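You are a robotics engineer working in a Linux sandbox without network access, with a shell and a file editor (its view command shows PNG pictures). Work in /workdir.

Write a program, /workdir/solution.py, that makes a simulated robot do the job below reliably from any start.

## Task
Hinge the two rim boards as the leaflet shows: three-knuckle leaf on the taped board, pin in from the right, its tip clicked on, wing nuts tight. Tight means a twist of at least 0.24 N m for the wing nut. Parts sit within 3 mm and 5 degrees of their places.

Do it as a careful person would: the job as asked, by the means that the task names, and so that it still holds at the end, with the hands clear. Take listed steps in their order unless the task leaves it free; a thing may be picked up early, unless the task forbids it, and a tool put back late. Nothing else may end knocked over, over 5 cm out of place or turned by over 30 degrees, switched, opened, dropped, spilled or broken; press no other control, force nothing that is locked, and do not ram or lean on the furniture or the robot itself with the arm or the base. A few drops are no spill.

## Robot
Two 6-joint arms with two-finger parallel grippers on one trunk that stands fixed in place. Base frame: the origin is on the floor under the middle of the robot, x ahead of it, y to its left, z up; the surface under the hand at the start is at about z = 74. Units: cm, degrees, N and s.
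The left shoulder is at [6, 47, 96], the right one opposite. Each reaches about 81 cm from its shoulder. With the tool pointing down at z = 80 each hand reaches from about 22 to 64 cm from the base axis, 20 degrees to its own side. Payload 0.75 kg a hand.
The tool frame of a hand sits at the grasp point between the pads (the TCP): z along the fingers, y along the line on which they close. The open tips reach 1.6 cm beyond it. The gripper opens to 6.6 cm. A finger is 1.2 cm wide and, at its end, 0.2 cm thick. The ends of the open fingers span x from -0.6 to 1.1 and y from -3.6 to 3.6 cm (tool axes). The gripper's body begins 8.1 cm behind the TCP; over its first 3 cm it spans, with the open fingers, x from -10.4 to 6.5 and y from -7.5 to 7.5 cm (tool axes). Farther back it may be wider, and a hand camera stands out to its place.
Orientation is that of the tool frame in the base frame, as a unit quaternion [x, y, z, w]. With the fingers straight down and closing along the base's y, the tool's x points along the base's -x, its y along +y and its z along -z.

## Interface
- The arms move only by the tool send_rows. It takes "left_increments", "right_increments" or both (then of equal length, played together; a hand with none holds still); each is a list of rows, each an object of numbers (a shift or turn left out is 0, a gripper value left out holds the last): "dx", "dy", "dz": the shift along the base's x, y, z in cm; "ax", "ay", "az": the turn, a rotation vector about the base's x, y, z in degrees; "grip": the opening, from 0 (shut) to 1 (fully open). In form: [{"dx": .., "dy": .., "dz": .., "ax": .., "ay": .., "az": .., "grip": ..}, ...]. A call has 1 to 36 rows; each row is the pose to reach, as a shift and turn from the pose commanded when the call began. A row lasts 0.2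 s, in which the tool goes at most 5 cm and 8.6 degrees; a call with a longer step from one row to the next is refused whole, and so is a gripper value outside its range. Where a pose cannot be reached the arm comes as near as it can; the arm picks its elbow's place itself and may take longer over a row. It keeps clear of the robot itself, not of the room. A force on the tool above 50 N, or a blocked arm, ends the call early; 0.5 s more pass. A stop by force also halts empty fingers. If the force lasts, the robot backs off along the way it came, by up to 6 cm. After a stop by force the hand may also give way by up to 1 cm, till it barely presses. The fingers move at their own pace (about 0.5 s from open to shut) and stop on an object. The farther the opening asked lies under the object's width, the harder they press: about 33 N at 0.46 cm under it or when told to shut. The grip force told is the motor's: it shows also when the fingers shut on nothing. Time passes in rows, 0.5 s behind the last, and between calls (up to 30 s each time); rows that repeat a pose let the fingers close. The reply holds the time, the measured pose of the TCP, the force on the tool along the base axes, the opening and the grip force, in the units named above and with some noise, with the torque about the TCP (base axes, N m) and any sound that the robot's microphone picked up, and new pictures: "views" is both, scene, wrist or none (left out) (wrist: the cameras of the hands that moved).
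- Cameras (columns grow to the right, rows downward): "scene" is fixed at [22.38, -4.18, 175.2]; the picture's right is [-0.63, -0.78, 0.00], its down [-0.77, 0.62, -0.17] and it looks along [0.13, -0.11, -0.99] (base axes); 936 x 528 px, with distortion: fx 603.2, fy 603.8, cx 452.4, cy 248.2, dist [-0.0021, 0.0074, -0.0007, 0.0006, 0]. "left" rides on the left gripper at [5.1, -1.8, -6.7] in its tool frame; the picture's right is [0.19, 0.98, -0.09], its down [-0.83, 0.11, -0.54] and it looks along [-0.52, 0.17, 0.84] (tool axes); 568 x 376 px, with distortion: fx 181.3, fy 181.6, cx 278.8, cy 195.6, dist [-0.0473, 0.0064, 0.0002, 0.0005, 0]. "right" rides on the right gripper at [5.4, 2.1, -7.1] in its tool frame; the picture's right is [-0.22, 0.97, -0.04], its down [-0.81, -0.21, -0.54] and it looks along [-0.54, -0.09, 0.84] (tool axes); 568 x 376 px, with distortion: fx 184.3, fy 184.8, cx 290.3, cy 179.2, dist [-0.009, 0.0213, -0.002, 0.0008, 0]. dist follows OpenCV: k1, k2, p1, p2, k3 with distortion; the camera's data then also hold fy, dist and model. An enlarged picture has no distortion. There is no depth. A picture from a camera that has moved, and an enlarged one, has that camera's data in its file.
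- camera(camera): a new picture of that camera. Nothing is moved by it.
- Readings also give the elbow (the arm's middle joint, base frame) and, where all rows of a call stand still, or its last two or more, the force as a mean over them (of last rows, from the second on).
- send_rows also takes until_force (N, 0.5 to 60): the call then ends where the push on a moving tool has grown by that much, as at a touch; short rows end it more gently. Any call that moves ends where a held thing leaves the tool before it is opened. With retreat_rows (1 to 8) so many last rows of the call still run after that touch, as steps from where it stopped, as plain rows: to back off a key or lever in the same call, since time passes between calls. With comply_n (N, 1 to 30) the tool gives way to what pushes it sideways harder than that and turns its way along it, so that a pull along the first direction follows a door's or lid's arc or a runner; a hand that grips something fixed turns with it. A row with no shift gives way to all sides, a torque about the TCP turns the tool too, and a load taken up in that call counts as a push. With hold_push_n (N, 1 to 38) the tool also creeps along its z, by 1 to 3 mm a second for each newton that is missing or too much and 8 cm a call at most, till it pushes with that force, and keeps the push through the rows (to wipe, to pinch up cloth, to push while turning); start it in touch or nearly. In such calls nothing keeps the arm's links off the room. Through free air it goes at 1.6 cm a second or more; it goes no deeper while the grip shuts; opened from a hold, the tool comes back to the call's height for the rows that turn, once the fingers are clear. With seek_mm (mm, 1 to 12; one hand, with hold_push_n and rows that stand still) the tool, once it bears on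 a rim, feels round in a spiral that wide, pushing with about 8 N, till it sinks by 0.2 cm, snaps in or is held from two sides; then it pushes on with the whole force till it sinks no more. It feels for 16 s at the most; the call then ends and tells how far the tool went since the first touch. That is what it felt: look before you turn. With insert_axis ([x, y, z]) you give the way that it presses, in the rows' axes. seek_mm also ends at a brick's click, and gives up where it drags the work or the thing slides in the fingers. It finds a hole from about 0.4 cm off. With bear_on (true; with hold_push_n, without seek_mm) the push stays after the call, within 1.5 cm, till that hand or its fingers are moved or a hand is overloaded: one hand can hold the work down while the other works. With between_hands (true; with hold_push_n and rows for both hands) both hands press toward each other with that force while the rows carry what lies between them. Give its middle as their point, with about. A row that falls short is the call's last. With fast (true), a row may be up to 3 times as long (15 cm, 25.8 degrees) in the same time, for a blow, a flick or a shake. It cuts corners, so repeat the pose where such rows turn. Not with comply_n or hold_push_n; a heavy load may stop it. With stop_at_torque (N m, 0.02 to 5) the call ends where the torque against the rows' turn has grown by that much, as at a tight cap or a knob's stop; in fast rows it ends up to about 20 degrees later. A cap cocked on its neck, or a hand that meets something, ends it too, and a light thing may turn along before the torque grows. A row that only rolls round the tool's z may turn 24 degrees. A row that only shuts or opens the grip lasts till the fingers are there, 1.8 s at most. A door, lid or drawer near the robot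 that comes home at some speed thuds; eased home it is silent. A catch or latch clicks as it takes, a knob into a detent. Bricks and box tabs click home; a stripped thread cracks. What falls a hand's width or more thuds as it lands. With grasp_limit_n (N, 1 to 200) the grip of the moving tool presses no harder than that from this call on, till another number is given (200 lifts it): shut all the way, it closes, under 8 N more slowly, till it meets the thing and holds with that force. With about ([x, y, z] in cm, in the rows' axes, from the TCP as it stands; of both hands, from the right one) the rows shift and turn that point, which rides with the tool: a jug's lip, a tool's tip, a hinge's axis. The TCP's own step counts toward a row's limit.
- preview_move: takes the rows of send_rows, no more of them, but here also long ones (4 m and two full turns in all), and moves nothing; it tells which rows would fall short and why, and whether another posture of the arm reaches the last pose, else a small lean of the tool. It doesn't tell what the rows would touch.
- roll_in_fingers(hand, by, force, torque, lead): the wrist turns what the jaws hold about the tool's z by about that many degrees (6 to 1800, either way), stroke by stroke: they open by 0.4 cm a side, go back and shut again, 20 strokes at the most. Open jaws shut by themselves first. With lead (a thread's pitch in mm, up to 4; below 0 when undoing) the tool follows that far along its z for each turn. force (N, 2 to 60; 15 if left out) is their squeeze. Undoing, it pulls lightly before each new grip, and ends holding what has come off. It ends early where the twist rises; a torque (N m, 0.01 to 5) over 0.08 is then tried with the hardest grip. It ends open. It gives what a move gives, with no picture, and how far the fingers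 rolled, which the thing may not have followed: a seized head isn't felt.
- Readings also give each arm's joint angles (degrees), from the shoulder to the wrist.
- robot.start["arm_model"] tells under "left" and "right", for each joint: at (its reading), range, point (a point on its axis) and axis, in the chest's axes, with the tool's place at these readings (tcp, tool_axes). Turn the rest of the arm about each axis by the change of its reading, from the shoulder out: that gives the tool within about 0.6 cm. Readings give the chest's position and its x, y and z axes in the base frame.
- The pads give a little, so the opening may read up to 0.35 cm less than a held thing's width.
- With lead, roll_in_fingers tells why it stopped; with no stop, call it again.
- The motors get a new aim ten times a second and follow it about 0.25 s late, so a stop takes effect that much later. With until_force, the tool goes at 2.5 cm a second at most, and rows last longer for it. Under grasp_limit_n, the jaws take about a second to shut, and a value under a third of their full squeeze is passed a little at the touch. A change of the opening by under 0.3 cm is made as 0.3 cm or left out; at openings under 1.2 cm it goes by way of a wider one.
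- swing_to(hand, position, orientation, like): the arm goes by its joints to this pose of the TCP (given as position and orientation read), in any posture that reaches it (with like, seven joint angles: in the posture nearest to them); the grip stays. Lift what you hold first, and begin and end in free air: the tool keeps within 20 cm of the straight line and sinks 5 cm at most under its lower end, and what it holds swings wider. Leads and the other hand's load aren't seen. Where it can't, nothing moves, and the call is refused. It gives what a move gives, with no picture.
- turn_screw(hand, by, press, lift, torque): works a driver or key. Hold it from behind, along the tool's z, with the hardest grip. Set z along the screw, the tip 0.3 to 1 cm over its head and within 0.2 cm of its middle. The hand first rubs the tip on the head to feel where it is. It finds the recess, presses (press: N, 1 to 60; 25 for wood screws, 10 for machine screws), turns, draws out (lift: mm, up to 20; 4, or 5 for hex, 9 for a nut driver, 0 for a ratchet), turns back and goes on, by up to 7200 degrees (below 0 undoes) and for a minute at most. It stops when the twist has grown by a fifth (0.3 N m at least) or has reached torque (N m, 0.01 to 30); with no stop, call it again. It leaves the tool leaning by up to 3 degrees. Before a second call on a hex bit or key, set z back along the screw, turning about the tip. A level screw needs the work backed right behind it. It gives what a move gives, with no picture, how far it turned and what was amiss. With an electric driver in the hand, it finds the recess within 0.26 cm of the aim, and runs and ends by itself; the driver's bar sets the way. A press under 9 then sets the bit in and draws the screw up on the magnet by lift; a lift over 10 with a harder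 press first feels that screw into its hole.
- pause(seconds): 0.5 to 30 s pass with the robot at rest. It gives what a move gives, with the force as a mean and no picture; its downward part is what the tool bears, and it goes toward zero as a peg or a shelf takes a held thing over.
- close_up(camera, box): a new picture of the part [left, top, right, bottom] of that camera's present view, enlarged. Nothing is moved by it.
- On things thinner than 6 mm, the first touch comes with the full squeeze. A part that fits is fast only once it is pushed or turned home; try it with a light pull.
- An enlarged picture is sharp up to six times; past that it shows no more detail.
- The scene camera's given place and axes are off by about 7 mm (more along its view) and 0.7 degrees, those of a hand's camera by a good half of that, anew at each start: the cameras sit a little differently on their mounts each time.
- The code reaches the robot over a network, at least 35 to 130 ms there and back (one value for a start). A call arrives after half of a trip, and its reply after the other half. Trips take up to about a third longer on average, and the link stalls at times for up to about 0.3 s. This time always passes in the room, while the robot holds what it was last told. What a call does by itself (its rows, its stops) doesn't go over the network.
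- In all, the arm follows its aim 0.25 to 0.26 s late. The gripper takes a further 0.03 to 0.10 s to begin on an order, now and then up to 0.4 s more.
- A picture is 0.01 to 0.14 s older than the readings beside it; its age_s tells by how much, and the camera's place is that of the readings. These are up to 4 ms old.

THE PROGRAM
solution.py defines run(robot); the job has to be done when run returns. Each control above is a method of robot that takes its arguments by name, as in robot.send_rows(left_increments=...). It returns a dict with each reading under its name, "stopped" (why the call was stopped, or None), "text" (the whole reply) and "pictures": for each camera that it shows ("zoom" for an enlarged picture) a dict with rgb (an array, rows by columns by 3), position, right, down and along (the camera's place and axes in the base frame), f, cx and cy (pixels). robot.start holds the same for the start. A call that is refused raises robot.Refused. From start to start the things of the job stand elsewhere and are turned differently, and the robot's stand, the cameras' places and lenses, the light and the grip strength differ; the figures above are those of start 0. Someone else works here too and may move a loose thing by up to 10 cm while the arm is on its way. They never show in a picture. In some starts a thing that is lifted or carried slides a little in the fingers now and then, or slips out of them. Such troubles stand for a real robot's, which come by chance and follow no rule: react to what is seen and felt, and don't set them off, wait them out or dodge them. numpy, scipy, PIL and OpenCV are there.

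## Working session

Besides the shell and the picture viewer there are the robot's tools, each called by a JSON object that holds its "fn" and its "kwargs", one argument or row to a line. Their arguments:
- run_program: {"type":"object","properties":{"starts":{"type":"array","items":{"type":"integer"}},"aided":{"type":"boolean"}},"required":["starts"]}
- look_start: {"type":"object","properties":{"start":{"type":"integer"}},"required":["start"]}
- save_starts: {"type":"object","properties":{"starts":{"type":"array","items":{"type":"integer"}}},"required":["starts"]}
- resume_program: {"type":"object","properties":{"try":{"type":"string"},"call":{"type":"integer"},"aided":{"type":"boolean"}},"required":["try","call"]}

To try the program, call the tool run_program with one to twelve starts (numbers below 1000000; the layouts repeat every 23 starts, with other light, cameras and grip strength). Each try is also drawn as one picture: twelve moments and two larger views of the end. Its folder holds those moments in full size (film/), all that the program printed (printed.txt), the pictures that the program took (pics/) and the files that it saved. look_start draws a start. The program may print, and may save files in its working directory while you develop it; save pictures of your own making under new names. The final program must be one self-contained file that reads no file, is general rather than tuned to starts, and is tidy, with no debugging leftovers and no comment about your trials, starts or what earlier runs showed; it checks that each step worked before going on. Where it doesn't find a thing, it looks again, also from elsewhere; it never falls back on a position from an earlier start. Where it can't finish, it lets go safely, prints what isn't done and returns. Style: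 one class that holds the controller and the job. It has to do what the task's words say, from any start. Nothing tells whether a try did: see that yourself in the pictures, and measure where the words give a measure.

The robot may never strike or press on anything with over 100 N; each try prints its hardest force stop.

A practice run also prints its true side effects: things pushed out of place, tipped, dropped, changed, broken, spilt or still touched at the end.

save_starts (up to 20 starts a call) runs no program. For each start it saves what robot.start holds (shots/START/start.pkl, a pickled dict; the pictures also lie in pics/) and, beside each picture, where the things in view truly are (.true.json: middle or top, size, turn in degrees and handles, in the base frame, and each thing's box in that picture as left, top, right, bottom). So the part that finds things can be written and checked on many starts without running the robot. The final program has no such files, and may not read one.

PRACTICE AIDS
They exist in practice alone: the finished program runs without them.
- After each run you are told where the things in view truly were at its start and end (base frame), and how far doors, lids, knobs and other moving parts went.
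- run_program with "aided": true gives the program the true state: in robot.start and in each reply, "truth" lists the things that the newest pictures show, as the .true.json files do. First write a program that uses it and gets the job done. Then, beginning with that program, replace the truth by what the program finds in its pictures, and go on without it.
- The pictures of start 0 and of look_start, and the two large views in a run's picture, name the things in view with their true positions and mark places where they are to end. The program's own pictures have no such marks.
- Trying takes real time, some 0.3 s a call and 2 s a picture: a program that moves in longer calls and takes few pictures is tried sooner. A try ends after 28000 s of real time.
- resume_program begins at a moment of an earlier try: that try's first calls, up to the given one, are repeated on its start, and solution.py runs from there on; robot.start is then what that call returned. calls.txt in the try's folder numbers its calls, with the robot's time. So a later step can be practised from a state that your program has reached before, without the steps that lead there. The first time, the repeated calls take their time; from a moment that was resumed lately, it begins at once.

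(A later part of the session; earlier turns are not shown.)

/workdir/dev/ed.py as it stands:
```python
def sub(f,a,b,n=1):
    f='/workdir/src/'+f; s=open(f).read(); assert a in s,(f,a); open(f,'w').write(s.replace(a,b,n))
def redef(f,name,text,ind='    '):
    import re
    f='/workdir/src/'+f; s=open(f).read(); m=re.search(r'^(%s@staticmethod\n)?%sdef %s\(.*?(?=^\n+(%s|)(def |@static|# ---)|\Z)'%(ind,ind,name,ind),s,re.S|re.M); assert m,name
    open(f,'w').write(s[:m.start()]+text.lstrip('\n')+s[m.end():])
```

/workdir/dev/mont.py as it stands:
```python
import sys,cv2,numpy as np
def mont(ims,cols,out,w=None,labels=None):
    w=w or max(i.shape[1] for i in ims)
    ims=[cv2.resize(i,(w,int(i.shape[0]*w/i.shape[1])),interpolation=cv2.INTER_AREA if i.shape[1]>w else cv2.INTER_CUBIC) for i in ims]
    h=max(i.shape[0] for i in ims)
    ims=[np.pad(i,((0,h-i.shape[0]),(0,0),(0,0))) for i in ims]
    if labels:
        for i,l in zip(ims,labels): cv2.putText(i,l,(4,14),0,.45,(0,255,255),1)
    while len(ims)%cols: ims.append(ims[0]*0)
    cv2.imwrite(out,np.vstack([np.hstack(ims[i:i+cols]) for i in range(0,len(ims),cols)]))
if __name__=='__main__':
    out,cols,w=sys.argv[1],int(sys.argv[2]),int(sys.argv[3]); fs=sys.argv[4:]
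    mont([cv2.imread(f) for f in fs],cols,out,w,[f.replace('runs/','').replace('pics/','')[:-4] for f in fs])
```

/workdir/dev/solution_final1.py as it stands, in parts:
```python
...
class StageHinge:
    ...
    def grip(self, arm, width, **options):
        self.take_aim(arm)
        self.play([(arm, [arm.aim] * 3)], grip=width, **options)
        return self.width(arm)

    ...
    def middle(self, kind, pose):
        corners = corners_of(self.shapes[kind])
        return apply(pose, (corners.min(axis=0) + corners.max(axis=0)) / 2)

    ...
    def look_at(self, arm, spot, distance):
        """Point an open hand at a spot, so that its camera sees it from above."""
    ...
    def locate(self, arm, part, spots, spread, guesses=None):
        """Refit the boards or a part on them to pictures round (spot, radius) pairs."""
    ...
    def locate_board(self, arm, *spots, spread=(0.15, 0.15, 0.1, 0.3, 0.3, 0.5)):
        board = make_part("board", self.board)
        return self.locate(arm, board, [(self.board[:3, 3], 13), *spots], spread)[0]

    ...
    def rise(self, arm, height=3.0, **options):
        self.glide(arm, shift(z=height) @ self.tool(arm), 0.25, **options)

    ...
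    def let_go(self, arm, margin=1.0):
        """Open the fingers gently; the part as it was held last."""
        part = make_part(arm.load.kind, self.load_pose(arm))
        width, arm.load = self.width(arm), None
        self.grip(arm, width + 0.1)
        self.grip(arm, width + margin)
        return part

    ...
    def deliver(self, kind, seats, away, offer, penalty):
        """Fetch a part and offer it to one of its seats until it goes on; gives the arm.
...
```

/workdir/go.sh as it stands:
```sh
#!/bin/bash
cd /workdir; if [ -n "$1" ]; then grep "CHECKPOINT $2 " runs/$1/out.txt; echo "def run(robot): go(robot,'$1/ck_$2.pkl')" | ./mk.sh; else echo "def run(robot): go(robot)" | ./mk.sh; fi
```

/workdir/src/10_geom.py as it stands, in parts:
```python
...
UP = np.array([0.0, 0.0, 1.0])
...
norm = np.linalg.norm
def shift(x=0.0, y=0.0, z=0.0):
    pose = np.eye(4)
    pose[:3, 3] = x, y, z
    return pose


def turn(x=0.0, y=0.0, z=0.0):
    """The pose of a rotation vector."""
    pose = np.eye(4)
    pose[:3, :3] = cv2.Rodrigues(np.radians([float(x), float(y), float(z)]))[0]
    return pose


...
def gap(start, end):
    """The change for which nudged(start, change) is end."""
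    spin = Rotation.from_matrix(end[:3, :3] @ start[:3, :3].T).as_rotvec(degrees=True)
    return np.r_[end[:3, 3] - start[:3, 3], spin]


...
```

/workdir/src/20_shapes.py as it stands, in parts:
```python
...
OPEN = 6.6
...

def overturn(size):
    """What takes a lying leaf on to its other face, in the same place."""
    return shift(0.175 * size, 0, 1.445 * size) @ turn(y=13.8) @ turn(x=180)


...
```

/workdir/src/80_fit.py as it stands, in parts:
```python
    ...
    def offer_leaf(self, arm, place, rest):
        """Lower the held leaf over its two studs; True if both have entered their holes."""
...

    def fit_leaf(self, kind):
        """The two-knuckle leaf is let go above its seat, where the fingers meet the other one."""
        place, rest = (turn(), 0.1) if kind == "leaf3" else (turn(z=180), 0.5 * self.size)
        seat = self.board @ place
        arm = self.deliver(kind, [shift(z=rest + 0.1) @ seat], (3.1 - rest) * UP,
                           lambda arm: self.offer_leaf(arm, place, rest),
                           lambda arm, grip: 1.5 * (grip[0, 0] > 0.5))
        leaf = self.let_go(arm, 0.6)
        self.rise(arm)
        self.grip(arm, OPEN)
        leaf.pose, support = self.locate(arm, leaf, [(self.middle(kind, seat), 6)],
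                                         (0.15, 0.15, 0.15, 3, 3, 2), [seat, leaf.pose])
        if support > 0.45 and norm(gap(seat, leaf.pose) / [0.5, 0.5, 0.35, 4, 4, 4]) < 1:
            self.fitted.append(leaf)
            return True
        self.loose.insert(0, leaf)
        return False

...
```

View /workdir/dev/a.jpg

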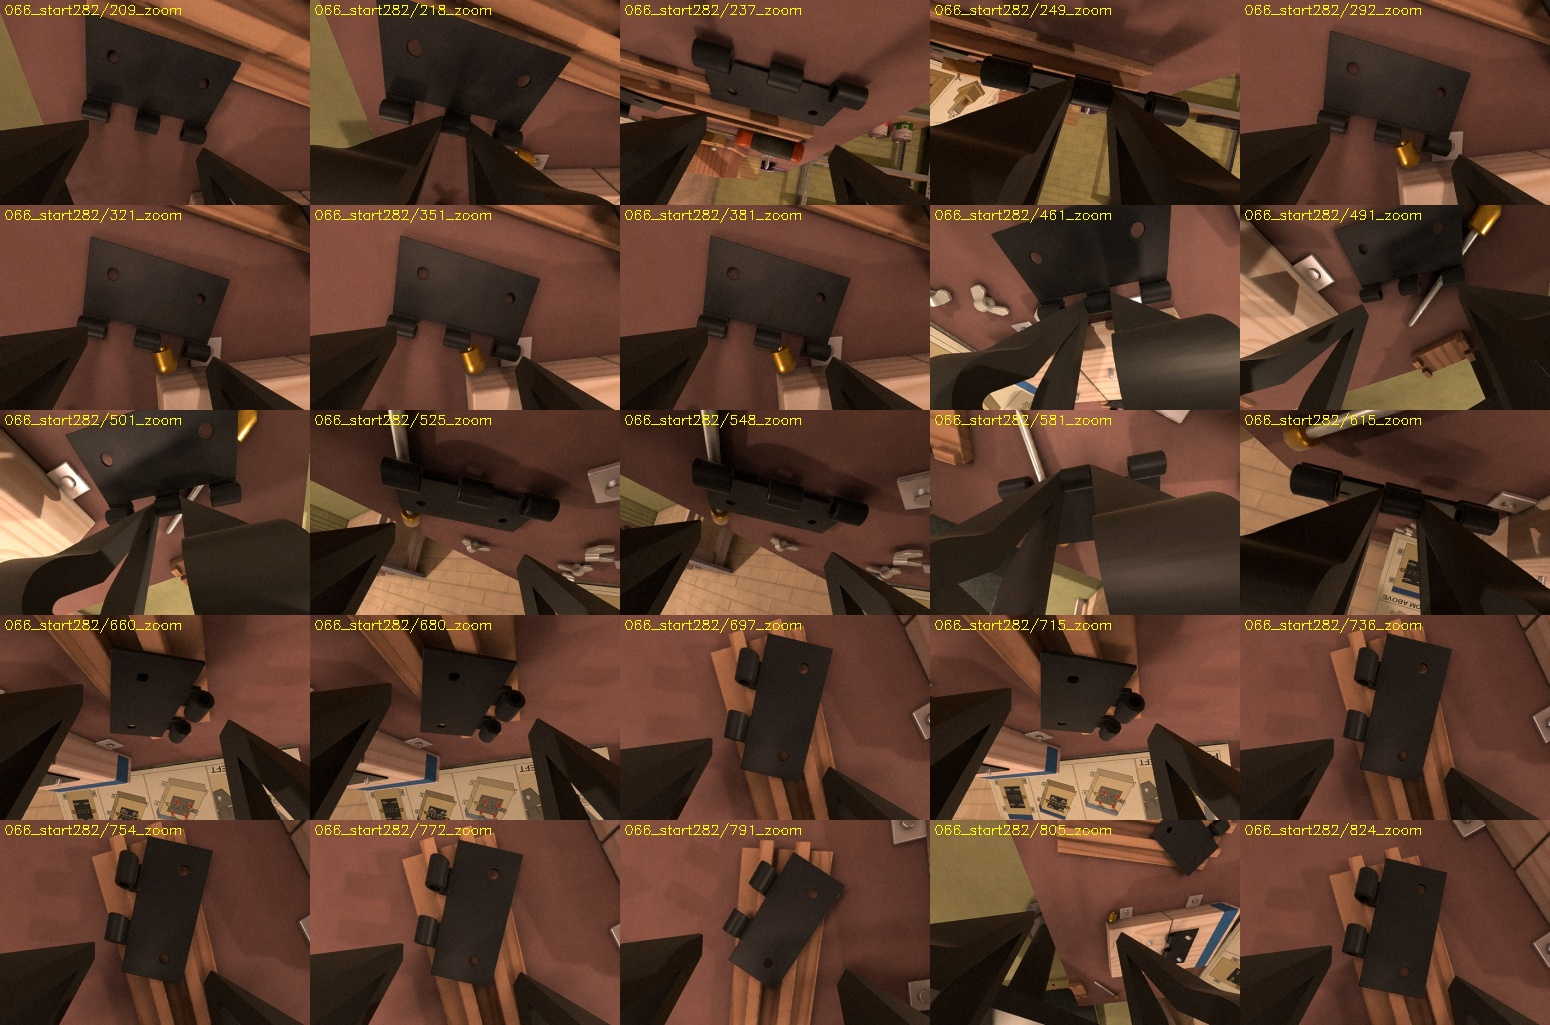

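```bash
cd /workdir && awk '$2>1050 && $2<1135' runs/066_start282/calls.txt | awk '{printf "%s:%s%s ", $1,$2,substr($4,1,1)}'; echo; grep -n "def sink" -A52 src/40_base.py; cat dev/ed.py | head -30; grep -h "locate leaf[23]" runs/06[235]_*/out.txt | awk 'NR%4==0' | head -20
```

```text
611:1057.4s 612:1057.4c 613:1059.4s 614:1061.3s 615:1062.1s 616:1063.0s 617:1063.7s 618:1064.5s 619:1065.2s 620:1066.0s 621:1066.7s 622:1067.5s 623:1068.2s 624:1069.0s 625:1069.7s 626:1070.5s 627:1072.7s 628:1078.1s 629:1078.1c 630:1085.3s 631:1085.4c 632:1087.2s 633:1089.2s 634:1089.9s 635:1090.7s 636:1091.4s 637:1092.2s 638:1092.9s 639:1093.7s 640:1094.5s 641:1095.2s 642:1096.0s 643:1096.7s 644:1098.9s 645:1106.8s 646:1106.8c 647:1111.3s 648:1111.4c 649:1113.4s 650:1115.2s 651:1115.9s 652:1116.8s 653:1117.5s 654:1118.3s 655:1119.0s 656:1119.8s 657:1120.7s 658:1121.4s 659:1122.2s 660:1122.9s 661:1125.1s 662:1127.7s 663:1127.7c 
175:    def sink(self, arm, target, point, within, depth):
176-        """Ease a point of the tool down to a target and on by depth, unless it touches first.
177-
178-        The point is kept within so much of the plumb line. Gives its last height.
179-        """
180-        self.take_aim(arm)
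181-        least, pressed, corrections = np.inf, 0.0, 0
182-        while True:
183-            miss = target - apply(self.tool(arm), point)
184-            height, aside = -miss[2], miss * [1, 1, 0]
185-            pressed = max(0.0, pressed - 2 * max(0.0, least - height))
186-            least, spare = min(least, height), max(0.0, height - 0.35)
187-            log('  creep sink', height, aside[:2], pressed, (self.joints(arm) - arm.aim)[:3])  # DEV
188-            leeway = within + 0.025 * (height < 0.15) + 0.2 * spare
189-            if height + depth < 0.06:
190-                return height
191-            hemmed_in = np.abs(self.joints(arm) - arm.aim)[[0, 2]].max() > 1.8
192-            if height > 0 and norm(aside) > leeway and corrections < 16 and not hemmed_in:
193-                aim = self.recentred(arm, point, aside)
194-                corrections += 1 if height > 0.15 else 3
195-            elif pressed < (0.55 if height < 0.17 else 1.2):
196-                ahead = min(height + depth, 0.12 + 0.3 * spare, 0.3)
197-                aim, pressed = self.shifted(arm, -ahead * UP), pressed + ahead
198-            else:
199-                return height
200-            if not self.play([(arm, [aim])]):
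201-                return (apply(self.tool(arm), point) - target)[2]
202-
203-    def creep(self, arm, target, point, way, guided=0.0, stride=0.15, give=0.55, free=0.0):
204-        """Ease a point of the tool along a line to a target; gives how far it falls short.
205-
206-        The aim is corrected sideways after every step, except over the last, guided stretch.
207-        The joints' slack is taken up over the first, free stretch only, since in touch their
208-        lags carry the push. The way ends early where it is blocked.
209-        """
210-        self.take_aim(arm)
211-        onward = self.shifted(arm, 0.1 * way) - arm.aim
212-        least, pressed, waited = (target - apply(self.tool(arm), point)) @ way, 0.0, 0
213-        touch = least - free
214-        while True:
215-            miss = target - apply(self.tool(arm), point)
216-            short = miss @ way
217-            aside = (miss - short * way) * (short > guided)
218-            pressed = max(0.0, pressed - 2 * max(0.0, least - short))
219-            least = min(least, short)
220-            log('  creep', short, miss - short * way, pressed, (self.joints(arm) - arm.aim)[1])  # DEV
221-            if short < 0.04 or pressed > give:
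222-                return short
223-            waited = waited + 1 if norm(aside) > 0.06 and waited < 3 else 0
224-            ahead = 0.03 if waited else min(stride, short + 0.02)
225-            pressed += ahead
226-            aim = self.shifted(arm, ahead * way + 0.6 * aside.clip(-0.25, 0.25))
227-            if least > touch:
def sub(f,a,b,n=1):
    f='/workdir/src/'+f; s=open(f).read(); assert a in s,(f,a); open(f,'w').write(s.replace(a,b,n))
def redef(f,name,text,ind='    '):
    import re
    f='/workdir/src/'+f; s=open(f).read(); m=re.search(r'^(%s@staticmethod\n)?%sdef %s\(.*?(?=^\n+(%s|)(def |@static|# ---)|\Z)'%(ind,ind,name,ind),s,re.S|re.M); assert m,name
    open(f,'w').write(s[:m.start()]+text.lstrip('\n')+s[m.end():])
#376 locate leaf3 [ 0.05  0.08 -0.02 -0.06  0.02 -0.59] 0.73
#294 locate leaf3 [ 0.02  0.01  0.05 -0.5  -0.28 -0.21] 0.859
#174 locate leaf2 [ 0.01  0.01 -0.44  0.41 -0.48  0.27] 0.945
#151 locate leaf3 [-0.01  0.01 -0.02  0.1   0.85  0.62] 0.932
#1364 locate leaf3 [ 0.05  0.06 -0.03  0.19  0.12 -1.71] 0.89
#341 locate leaf3 [-0.05  0.15  0.09  0.06 -0.06 -0.02] 0.912
#295 locate leaf3 [ 0.01  0.05  0.06 -0.42 -0.24  0.35] 0.942
#496 locate leaf2 [ 0.01  0.02 -0.47  0.43  0.5   0.07] 0.902
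#147 locate leaf3 [ 0.01  0.03 -0.07  0.22  0.57 -0.2 ] 0.943
#466 locate leaf3 [-0.39 -0.32  0.04  0.23  0.11 -0.09] 0.867
#214 locate leaf2 [ 0.01 -0.05 -0.4  -0.18  0.34 -0.5 ] 0.878
#139 locate leaf3 [ 0.02  0.03 -0.06 -0.17  1.   -0.31] 0.916
#1727 locate leaf3 [ 0.01 -0.09 -0.04 -0.02  0.01 -0.11] 0.936
#229 locate leaf3 [ 0.09  0.    0.09  0.08 -0.08 -0.05] 0.477
#278 locate leaf2 [-0.06  0.03 -0.44  0.36  0.11 -0.12] 0.904
#144 locate leaf3 [ 0.02 -0.05 -0.01  0.25  1.93  1.01] 0.943
#1328 locate leaf3 [ 0.02 -0.09  0.15 -0.02 -0.16 -0.32] 0.927
#763 locate leaf3 [ 0.09  0.13 -0.06 -0.15 -0.2  -0.97] 0.939
#272 locate leaf3 [ 0.14  0.08  0.06  0.2  -0.13  0.06] 0.947
#556 locate leaf3 [ 0.11  0.05  0.02  0.18 -0.09 -0.79] 0.867
```

```bash
cd /workdir && python3 - <<'E'
import sys; sys.path.insert(0,'dev')
from ed import *
redef('80_fit.py','fit_leaf','''
    def seated(self, arm, leaf):
        """Whether a leaf is seen to lie flat on its studs, from here or else from other sides."""
        for look in range(4):
            if look == 0 or self.look_at(arm, self.middle(leaf.kind, leaf.pose), 3 + 2 * look):
                seat = self.locate_board(arm, spread=[0.3] * 3 + [1] * 3) @ leaf_place(leaf.kind)
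                leaf.pose, support = self.locate(arm, leaf, [(self.middle(leaf.kind, seat), 6)],
                                                 (0.15, 0.15, 0.15, 3, 3, 2), [seat, leaf.pose])
                log('SEATED', look, support, gap(seat, leaf.pose), gap(self.board @ leaf_place(leaf.kind), leaf.pose))  # DEV
                if support > 0.45 and norm(gap(seat, leaf.pose) / [0.5, 0.5, 0.35, 4, 4, 4]) < 1:
                    return True
        return False

    def fit_leaf(self, kind):
        """The second leaf is let go above its seat, where the fingers meet the first one."""
        place, rest = leaf_place(kind), 0.5 * self.size if self.fitted else 0.1
        arm = self.deliver(kind, [shift(z=rest + 0.1) @ self.board @ place], (3.1 - rest) * UP,
                           lambda arm: self.offer_leaf(arm, place, rest),
                           lambda arm, grip: 1.5 * (grip[0, 0] > 0.5))
        leaf = self.let_go(arm, 0.6)
        self.rise(arm)
        self.grip(arm, OPEN)
        if self.seated(arm, leaf):
            self.fitted.append(leaf)
            return True
        self.loose.insert(0, leaf)
        return False
''')
sub('20_shapes.py','def overturn(size):','''def leaf_place(kind):
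    """Where a leaf belongs, in the boards' frame."""
    return turn(z=0 if kind == "leaf3" else 180)


def overturn(size):''')
E
./go.sh; grep -n "def gap" -A8 src/10_geom.py; grep -n "fitted" src/* | grep -v "80_fit"; cat l.sh s.sh
```

```text
44:def gap(start, end):
45-    """The change for which nudged(start, change) is end."""
46-    spin = Rotation.from_matrix(end[:3, :3] @ start[:3, :3].T).as_rotvec(degrees=True)
47-    return np.r_[end[:3, 3] - start[:3, 3], spin]
48-
49-
50-def apply(pose, points):
51-    """Points moved by one pose, or rows of points moved by each of many poses."""
52-    offset = pose[:3, 3] if pose.ndim == 2 else pose[..., None, :3, 3]
src/40_base.py:16:        self.loose, self.fitted, self.ghosts, self.heard = [], [], [], ""
src/40_base.py:303:        """A shape's pose fitted to pictures: the pose, its covariance and its support."""
src/50_find.py:56:        if (self.loose or self.fitted) and self.over_board(spot, radius / 2):
src/50_find.py:92:        missing = {kind: count - sum(part.kind == kind for part in self.loose + self.fitted)
src/50_find.py:111:                    for other in self.loose + self.fitted[2 * small:])
src/50_find.py:122:        things = self.loose + self.fitted + [make_part(kind, self.board) for kind in ("board", "brackets")]
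src/50_find.py:214:        twins = [self.middle(kind, other.pose) for other in self.loose + self.fitted
src/55_locate.py:7:        others = [(other.kind, other.pose) for other in self.fitted if other.pose is not part.pose]
src/55_locate.py:32:        leaf = self.fitted[0]
src/55_locate.py:39:        return self.axis_end(self.fitted[0].pose, 1 if part.kind == "tip" else -1)
src/55_locate.py:77:        return shift(*(end - self.axis_end(self.fitted[0].pose, -1))[:3, 3]) @ self.board @ inv(board)
#!/bin/bash
# log lines of a run between two call numbers; montage of the overlays in that range
cd /workdir; d=runs/$1; awk -v a=$2 -v b=$3 '{n=$1; sub("#","",n); if (n+0>=a && n+0<=b) print}' $d/out.txt | grep -vE "${4:-creep|twist}" | tr -s ' ' | cut -c1-170
f=$(ls $d/o/*.jpg | awk -F/ -v a=$2 -v b=$3 '{n=substr($NF,1,4)+0; if (n>=a && n<=b) print}' | tail -${5:-8}); [ -n "$f" ] && python3 dev/mont.py dev/a.jpg 4 360 $f
#!/bin/bash
# anomalies of the last N runs
cd /workdir; for d in $(ls -d runs/* | tail -${1:-1}); do echo "== $d"; grep -E "GHOST|LOST|FAILED|UNLOAD|Stopped|Error|REFUSED|plan .* inf|END|force|blocked|out of reach|could not|SURVEY|ends|heard|NOTE p|RAKE|SETTLE" $d/out.txt | sed -E 's/; the commanded pose is now the measured one//; s/SURVEY .*/SURVEY/; s/stopped in row [0-9]+ //; s/: the force on the tool passed its limit at//; s/ \(the readings.*//; s/plan (\w+) inf.*/inf \1/' | sed -E "s/(RAKE) ([0-9.inf]+).*/\1 \2/; s/ hand out of reach.*row [0-9]+: / OOR /" | tr -s ' ' | cut -c1-110 | tr '\n' '|' | cut -c1-${2:-700}; echo; done
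```

{"fn": "run_program", "kwargs": {
  "starts": [282,269]
}}

```text
start 282: the program ran to its end; ended at 2347 s after 1411 calls; force stops 0; side effects: none; picture: runs/067_start282/film.png
truly, at the start (base frame, cm): three-knuckle stage hinge leaf middle [55.7, 19.6, 77.3], turned 22.0 degrees; two-knuckle stage hinge leaf middle [65.4, 9.7, 77.3], turned -78.0 degrees; ball-head pin middle [38.6, 1.9, 76.3], turned -10.0 degrees; pin tip middle [53.6, 7.2, 75.7], turned 125.0 degrees; wing nut middle [50.5, -14.8, 75.4], turned 139.0 degrees; wing nut middle [41.6, -22.1, 75.4], turned 169.0 degrees; wing nut middle [52.9, -19.9, 75.4], turned -121.0 degrees; wing nut middle [55.3, -24.3, 75.4], turned -74.0 degrees; pin rest middle [38.4, 2.1, 75.7], turned -148.0 degrees
truly, at the end (base frame, cm): three-knuckle stage hinge leaf middle [57.2, -7.1, 79.4], turned -125.0 degrees; two-knuckle stage hinge leaf middle [53.6, -4.5, 79.4], turned -125.0 degrees; ball-head pin middle [55.2, -6.1, 79.5], turned -35.0 degrees; pin tip middle [58.7, -1.2, 79.5], turned -37.0 degrees; wing nut middle [60.0, -5.5, 79.9], turned -54.0 degrees; wing nut middle [56.5, -10.3, 79.9], turned -32.0 degrees; wing nut middle [50.8, -6.3, 79.9], turned -19.0 degrees; wing nut middle [54.3, -1.4, 79.9], turned -50.0 degrees

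start 269: the program ran to its end; ended at 2191 s after 1338 calls; force stops 1, the hardest at 50 N; side effects: none; picture: runs/067_start269/film.png
truly, at the start (base frame, cm): three-knuckle stage hinge leaf middle [46.8, 13.5, 76.4], turned 95.0 degrees; two-knuckle stage hinge leaf middle [60.4, 11.8, 76.4], turned -77.0 degrees; ball-head pin middle [29.8, -19.4, 75.5], turned -10.0 degrees; pin tip middle [38.9, -6.8, 74.7], turned 169.0 degrees; wing nut middle [36.7, -18.3, 74.5], turned -164.0 degrees; wing nut middle [46.0, -34.1, 74.5], turned -23.0 degrees; wing nut middle [48.5, -20.4, 74.5], turned 51.0 degrees; wing nut middle [43.9, -25.1, 74.5], turned -4.0 degrees; leaf rest middle [53.6, 12.6, 74.7], turned -102.0 degrees; cross screwdriver middle [47.9, 24.3, 75.3], turned -12.0 degrees; pin rest middle [29.7, -19.7, 74.9], turned -100.0 degrees; wedge middle [43.5, 37.5, 74.7], turned -27.0 degrees; cross-head screw middle [61.0, 28.6, 75.8], turned -85.0 degrees; screw block middle [62.7, 28.8, 74.8], turned -85.0 degrees; leaflet middle [76.9, -15.2, 86.6], turned -89.0 degrees
truly, at the end (base frame, cm): three-knuckle stage hinge leaf middle [54.2, -9.4, 78.7], turned -100.0 degrees; two-knuckle stage hinge leaf middle [49.5, -8.7, 78.7], turned -100.0 degrees; ball-head pin middle [51.8, -9.3, 78.8], turned 170.0 degrees; pin tip middle [52.9, -3.3, 78.8], turned 171.0 degrees; wing nut middle [47.7, -11.5, 79.2], turned 115.0 degrees; wing nut middle [54.9, -12.7, 79.2], turned 131.0 degrees; wing nut middle [48.8, -5.4, 79.2], turned 104.0 degrees; wing nut middle [56.0, -6.6, 79.2], turned 102.0 degrees; wedge middle [43.5, 37.5, 74.7], turned -27.0 degrees; eye hook middle [50.2, 52.9, 76.0], turned -73.0 degrees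; pin rest middle [29.7, -19.7, 74.9], turned -100.0 degrees; cross screwdriver middle [47.9, 24.3, 75.3], turned -12.0 degrees; hanger block middle [64.3, 59.3, 78.1], turned 170.0 degrees; cross-head screw middle [61.0, 28.6, 75.8], turned -85.0 degrees
```

```bash
cd /workdir && ./s.sh 2 900; grep -h SEATED runs/067_*/out.txt; grep -E "plan leaf2|sight leaf2|load leaf2|at grip" runs/067_start282/out.txt | tr -s ' ' | cut -c1-150 | head -24; echo; for d in runs/05[5-9]_* runs/06[0-5]_*; do [ -f $d/out.txt ] && awk -v d=$d '/plan /{k=$3; w=$6} /pick blocked/{c[k" "w]++} END{s=""; for(i in c) if (i ~ /leaf/) s=s" "i":"c[i]; if(s!="") print d, s}' $d/out.txt; done
```

```text
== runs/067_start269
#97 SURVEY|#147 UNLOAD leaf3 0.0|#179 SURVEY|#210 NOTE pick blocked|#305 OFFER FAILED leaf3|#332 inf leaf2|#359 SURVEY|#455 OFFER FAILED leaf2| #688 ['heard: snap']| #927 ['(right hand) 50 N|#1073 OFFER FAILED nut|#1336 SETTLE 0.095|#1338 END 9 t 2191.3 real 2062|

== runs/067_start282
#98 SURVEY|#239 NOTE pick blocked|#263 NOTE pick blocked|#290 NOTE pick blocked|#311 NOTE pick blocked|#333 NOTE pick blocked|#599 NOTE pick blocked| #790 ['heard: snap']|#1409 SETTLE -0.025|#1411 END 9 t 2347.3 real 2252|

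#329 SEATED 0 0.901 [ 0.03 -0.08  0.03  0.27  0.89  0.35] [-0.03 -0.12 -0.01  0.18  0.9   0.42]
#479 SEATED 0 0.878 [ 0.02 -0.09  0.13  0.   -1.34 -0.29] [ 0.   -0.11  0.14  0.13 -1.25 -0.25]
#221 SEATED 0 0.926 [0.03 0.04 0.03 0.09 0.27 0.15] [ 0.02  0.02 -0.01  0.    0.31  0.02]
#469 SEATED 0 0.829 [ 0.07 -0.01  0.37 -2.63 -3.78 -0.13] [ 0.13 -0.04  0.4  -2.7  -3.6  -0.21]
#473 SEATED 1 0.906 [ 0.06 -0.01  0.23 -1.59 -2.06 -0.09] [ 0.1  -0.02  0.24 -1.48 -2.01 -0.22]
#110 at grip [-0.1 0.05 -0.17 0.02 0.22 0.03]
#138 at grip [-0.03 -0.01 -0.01 0.1 -0.01 -0.06]
#164 at grip [-0.17 0.06 -0.16 0.18 0.2 -0.33]
#192 at grip [-0.07 0.07 -0.01 0.09 -0.3 -0.49]
#223 sight leaf2 0.95 [-0.2 0.06 1.7 0.12 0.81 -0.02] h 1.7 [ 0.01 -0. 1. ] 1.0
#223 plan leaf2 35.422 left 4.369 39.723 (array([ 40.07, -14.2 , 75.64]), 0, 40)
#225 sight leaf2 0.917 [ 0. 0. -0.11 -0.07 -0.5 -0.15] h 1.586 [ 0.01 -0. 1. ] 1.0
#242 sight leaf2 0.941 [-0.22 0.03 0.16 0.35 0.28 0.3 ] h 1.746 [ 0.01 -0.01 1. ] 1.0
#242 plan leaf2 35.405 left 4.369 39.488 (array([ 40.07, -14.2 , 75.64]), 0, 40)
#244 sight leaf2 0.915 [-0.05 -0.01 -0.16 -0.38 -0.22 -0.22] h 1.589 [ 0.01 -0. 1. ] 1.0
#266 sight leaf2 0.936 [-0.26 -0.06 0.13 0.49 0.24 0.24] h 1.717 [ 0.01 -0.01 1. ] 1.0
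#266 plan leaf2 37.559 left 4.369 39.377 (array([ 40.07, -14.2 , 75.64]), 0, 40)
#268 sight leaf2 0.908 [-0.02 0. -0.13 -0.54 -0.28 -0.27] h 1.584 [ 0.01 -0. 1. ] 1.0
#293 sight leaf2 0.96 [-0.05 -0.05 -0. -0.8 2.05 -0.11] h 1.58 [0.04 0.01 1. ] 1.0
#293 plan leaf2 42.638 left 4.369 40.388 (array([ 40.07, -14.2 , 75.64]), 0, 40)
#295 sight leaf2 0.913 [-0.04 0.03 0. 0.88 -2.04 0.13] h 1.584 [ 0.01 -0. 1. ] 1.0
#314 sight leaf2 0.939 [-0.12 0.01 0. -0.4 1.84 0.2 ] h 1.585 [ 0.04 -0. 1. ] 1.0
#314 plan leaf2 37.635 left 4.369 39.946 (array([ 40.07, -14.2 , 75.64]), 0, 40)
#316 sight leaf2 0.924 [-0.04 0.03 -0.01 0.53 -1.89 -0.14] h 1.574 [ 0. -0. 1.] 1.0
#336 sight leaf2 0.941 [ 0.1 -0.24 0.03 -0.54 1.53 0.2 ] h 1.603 [ 0.03 -0. 1. ] 1.0
#336 plan leaf2 52.02 left 4.369 30.541 (array([65.08, 11.31, 76.52]), 0, 31)
#338 sight leaf2 0.946 [-0.01 0.03 -0.01 0.39 -1.56 0.08] h 1.598 [ 0. -0. 1.] 1.0
#353 at grip [ 0.01 -0.02 -0.02 -0.17 -0.44 -0.03]
#356 load leaf2 4.28 0.738 [-0.16 -0.09 -0.1 1.29 0.64 0.78]

runs/058_start190  leaf2 4.374:3
runs/062_start236  leaf2 4.372:2
runs/063_start241  leaf2 4.483:8
runs/063_start246  leaf3 1.747:2
runs/063_start248  leaf2 4.067:2
runs/065_start259  leaf2 4.376:1
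```

```bash
cd /workdir && for r in 067_start282 063_start241 058_start190 062_start236 063_start248 065_start259; do echo $r; grep -B1 -E "pick blocked" runs/$r/out.txt | grep sink | tr -s ' ' | cut -c1-100 | head -8; done; ./l.sh 067_start282 225 240 twist 1; grep -n "def glide" -A16 src/40_base.py; grep -n "^FINGER_END\|^PLATE\|^REGRIP\|^AXIS_HEIGHT\|^STUD" src/*
```

```text
067_start282
#239 creep sink 0.481 [-0.1 0.02] 1.213 [ 0.28 -0.43 -0.48]
#263 creep sink 0.444 [ 0.01 -0.01] 1.325 [ 0.41 -1.52 0.05]
#290 creep sink 0.4 [ 0. -0.04] 1.316 [ 0.21 -1.84 -0.76]
#311 creep sink 0.455 [ 0. -0.] 1.22 [ 0.22 -1.11 0.13]
#333 creep sink 0.448 [-0.05 0.07] 1.319 [ 0.02 -1.49 -0.31]
#599 creep sink 0.891 [-0.06 -0.08] 1.296 [1.62 0.52 0.66]
063_start241
#222 creep sink 0.4 [-0.07 0.03] 1.258 [ 0.39 -1.5 -0.36]
#251 creep sink 0.369 [-0.07 0.05] 1.216 [ 0.28 -1.63 -0.82]
#288 creep sink 0.38 [-0.1 0.04] 1.314 [ 0.43 -1.55 -0.95]
#323 creep sink 0.413 [-0.07 0.03] 1.231 [ 0.3 -1.61 -1.17]
#359 creep sink 0.401 [-0.09 0.02] 1.263 [ 0.22 -1.36 -1.05]
#392 creep sink 0.418 [-0.02 0.02] 1.274 [ 0.62 -1.56 -0.61]
#427 creep sink 0.401 [-0.13 0.03] 1.309 [ 0.35 -1.48 -1.14]
#464 creep sink 0.405 [-0.07 0.08] 1.276 [-0.14 -1.67 -1. ]
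058_start190
#193 creep sink 0.399 [-0.07 0. ] 1.251 [ 0.03 -1.68 -0.13]
#209 creep sink 0.731 [-0.13 0.06] 1.256 [0.09 1.14 0.23]
#232 creep sink 0.41 [-0.08 -0.02] 1.226 [ 0.16 -1.14 -0.22]
062_start236
#220 creep sink 0.477 [-0.08 0.05] 1.21 [ 0.23 -1.82 0.41]
#237 creep sink 1.095 [-0.17 0.08] 1.389 [ 0.04 -1.94 -0.32]
063_start248
#228 creep sink 0.468 [-0.04 0.01] 1.282 [-0.46 -2.04 -0.28]
#260 creep sink 0.435 [-0.08 -0.04] 1.313 [-0.49 -1.77 -0.49]
065_start259
#287 creep sink 0.481 [-0.07 0.03] 1.267 [ 0.25 -1.12 0.12]
#225 sight leaf2 0.917 [ 0. 0. -0.11 -0.07 -0.5 -0.15] h 1.586 [ 0.01 -0. 1. ] 1.0
#227 creep sink 0.526 [ 0.18 -0.1 ] 0.0 [0.05 0.59 0.22]
#228 creep sink 0.946 [-0.14 0.02] 0.0 [0.05 0.41 1.15]
#229 creep sink 0.705 [-0.07 -0.01] 0.299 [0.06 0.43 0.95]
#230 creep sink 0.543 [-0.17 0.02] 0.525 [0.04 0.67 0.3 ]
#231 creep sink 0.565 [-0.24 0.04] 0.525 [ 0.08 0.58 -0.18]
#232 creep sink 0.516 [-0.24 0.02] 0.506 [ 0.19 0.74 -0.76]
#233 creep sink 0.482 [-0.12 -0.01] 0.437 [ 0.26 0.36 -0.26]
#234 creep sink 0.473 [-0.09 0. ] 0.419 [ 0.3 0.35 -0.42]
#235 creep sink 0.473 [-0.09 0. ] 0.576 [ 0.3 0.18 -0.37]
#236 creep sink 0.482 [-0.09 0. ] 0.733 [ 0.3 0.03 -0.42]
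#237 creep sink 0.484 [-0.09 0.01] 0.893 [ 0.28 -0.28 -0.08]
#238 creep sink 0.483 [-0.1 0.01] 1.053 [ 0.28 -0.39 -0.19]
#239 creep sink 0.481 [-0.1 0.02] 1.213 [ 0.28 -0.43 -0.48]
#239 NOTE pick blocked
150:    def glide(self, arm, goal, pace=0.4, **options):
151-        """Move the tool along a straight line."""
152-        start = self.tool(arm)
153-        change = gap(start, goal)
154-        count = int(max(norm(change[:3]) / 4.4, norm(change[3:]) / 7.6) / pace) + 1
155-        route = [self.solve(arm, nudged(start, change * (i + 1) / count)) for i in range(count)]
156-        return self.follow(arm, route, pace, **options)
157-
158-    @staticmethod
159-    def shifted(arm, by):
160-        """The command moved without a turn: the arm follows small turns less finely."""
161-        return inverse(arm.shoulder, shift(*by) @ forward(arm.shoulder, arm.aim))
162-
163-    def taken_up(self, arm, step):
164-        """The command moved on by a step of the joints, and by their slack in that direction."""
165-        q = self.joints(arm)
166-        slack = q - arm.aim - np.where(step > 0, *self.lags(arm, q))
src/20_shapes.py:7:STUD_X, STUD_Y, STUD_HEIGHT = 3.38, 2.87, 0.95
src/20_shapes.py:8:PLATE = 0.27
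src/20_shapes.py:9:AXIS_HEIGHT = 0.87
src/20_shapes.py:17:FINGER_END = np.array([0.34, 0.0, 1.57])
src/20_shapes.py:24:REGRIP = 4.0  # what a put-down costs in a plan
```

```bash
cd /workdir && ./l.sh 067_start282 455 474 "twist" 4 | tail -14; python3 dev/mont.py dev/a.jpg 2 600 $(ls runs/067_start282/o/0469* runs/067_start282/o/0473*); echo; grep -h "locate leaf2" runs/05[5-9]_*/out.txt runs/06[0-5]_*/out.txt | tr -d '[]' | awk '{printf "%s ", $6}'
```

```text
#457 creep 0.055 [-0.06 -0.02 0. ] 0.288 -0.23
#458 creep 0.045 [-0.06 -0.02 0. ] 0.344 -0.287
#459 creep 0.045 [-0.07 -0.02 0. ] 0.409 -0.319
#460 creep 0.045 [-0.07 -0.02 0. ] 0.474 -0.377
#461 creep 0.045 [-0.07 -0.02 0. ] 0.539 -0.435
#462 creep 0.035 [-0.08 -0.01 0. ] 0.584 -0.429
#463 load leaf2 5.37 0.848 [-0.01 0.01 -0.01 -0.42 0.21 -0.78]
#468 locate board [ 0.06 -0.03 0.03 -0.07 0.18 -0.07] 0.947
#469 locate leaf2 [ 0.06 -0. -0.18 -1.8 -3.63 -0.37] 0.829
#469 SEATED 0 0.829 [ 0.07 -0.01 0.37 -2.63 -3.78 -0.13] [ 0.13 -0.04 0.4 -2.7 -3.6 -0.21]
#472 locate board [ 0.04 -0.01 0.01 0.11 0.05 -0.13] 0.954
#473 locate leaf2 [-0.03 0.02 -0.16 1.22 1.58 -0.01] 0.906
#473 SEATED 1 0.906 [ 0.06 -0.01 0.23 -1.59 -2.06 -0.09] [ 0.1 -0.02 0.24 -1.48 -2.01 -0.22]
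#473 CHECKPOINT s2 t 804.8 real 581

-0.47 -0.47 -0.17 -0.39 -0.18 -0.51 -0.53 -0.23 -0.44 -0.12 -0.18 -0.44 -0.48 -0.57 -0.31 -0.44 -0.44 -0.38 -0.43 -0.4 -0.24 -0.47 -0.58 -0.4 -0.26 -0.25 -0.44 -0.47 -0.45 -0.55 -0.36 -0.51 -0.45 -0.52 -0.38 -0.46 -0.34 -0.52 -0.49 -0.67 -0.51 -0.48 -0.4 -0.18 -0.49 -0.59 -0.5 -0.57 -0.53 -0.14 -0.38 -0.19 -0.22 
```

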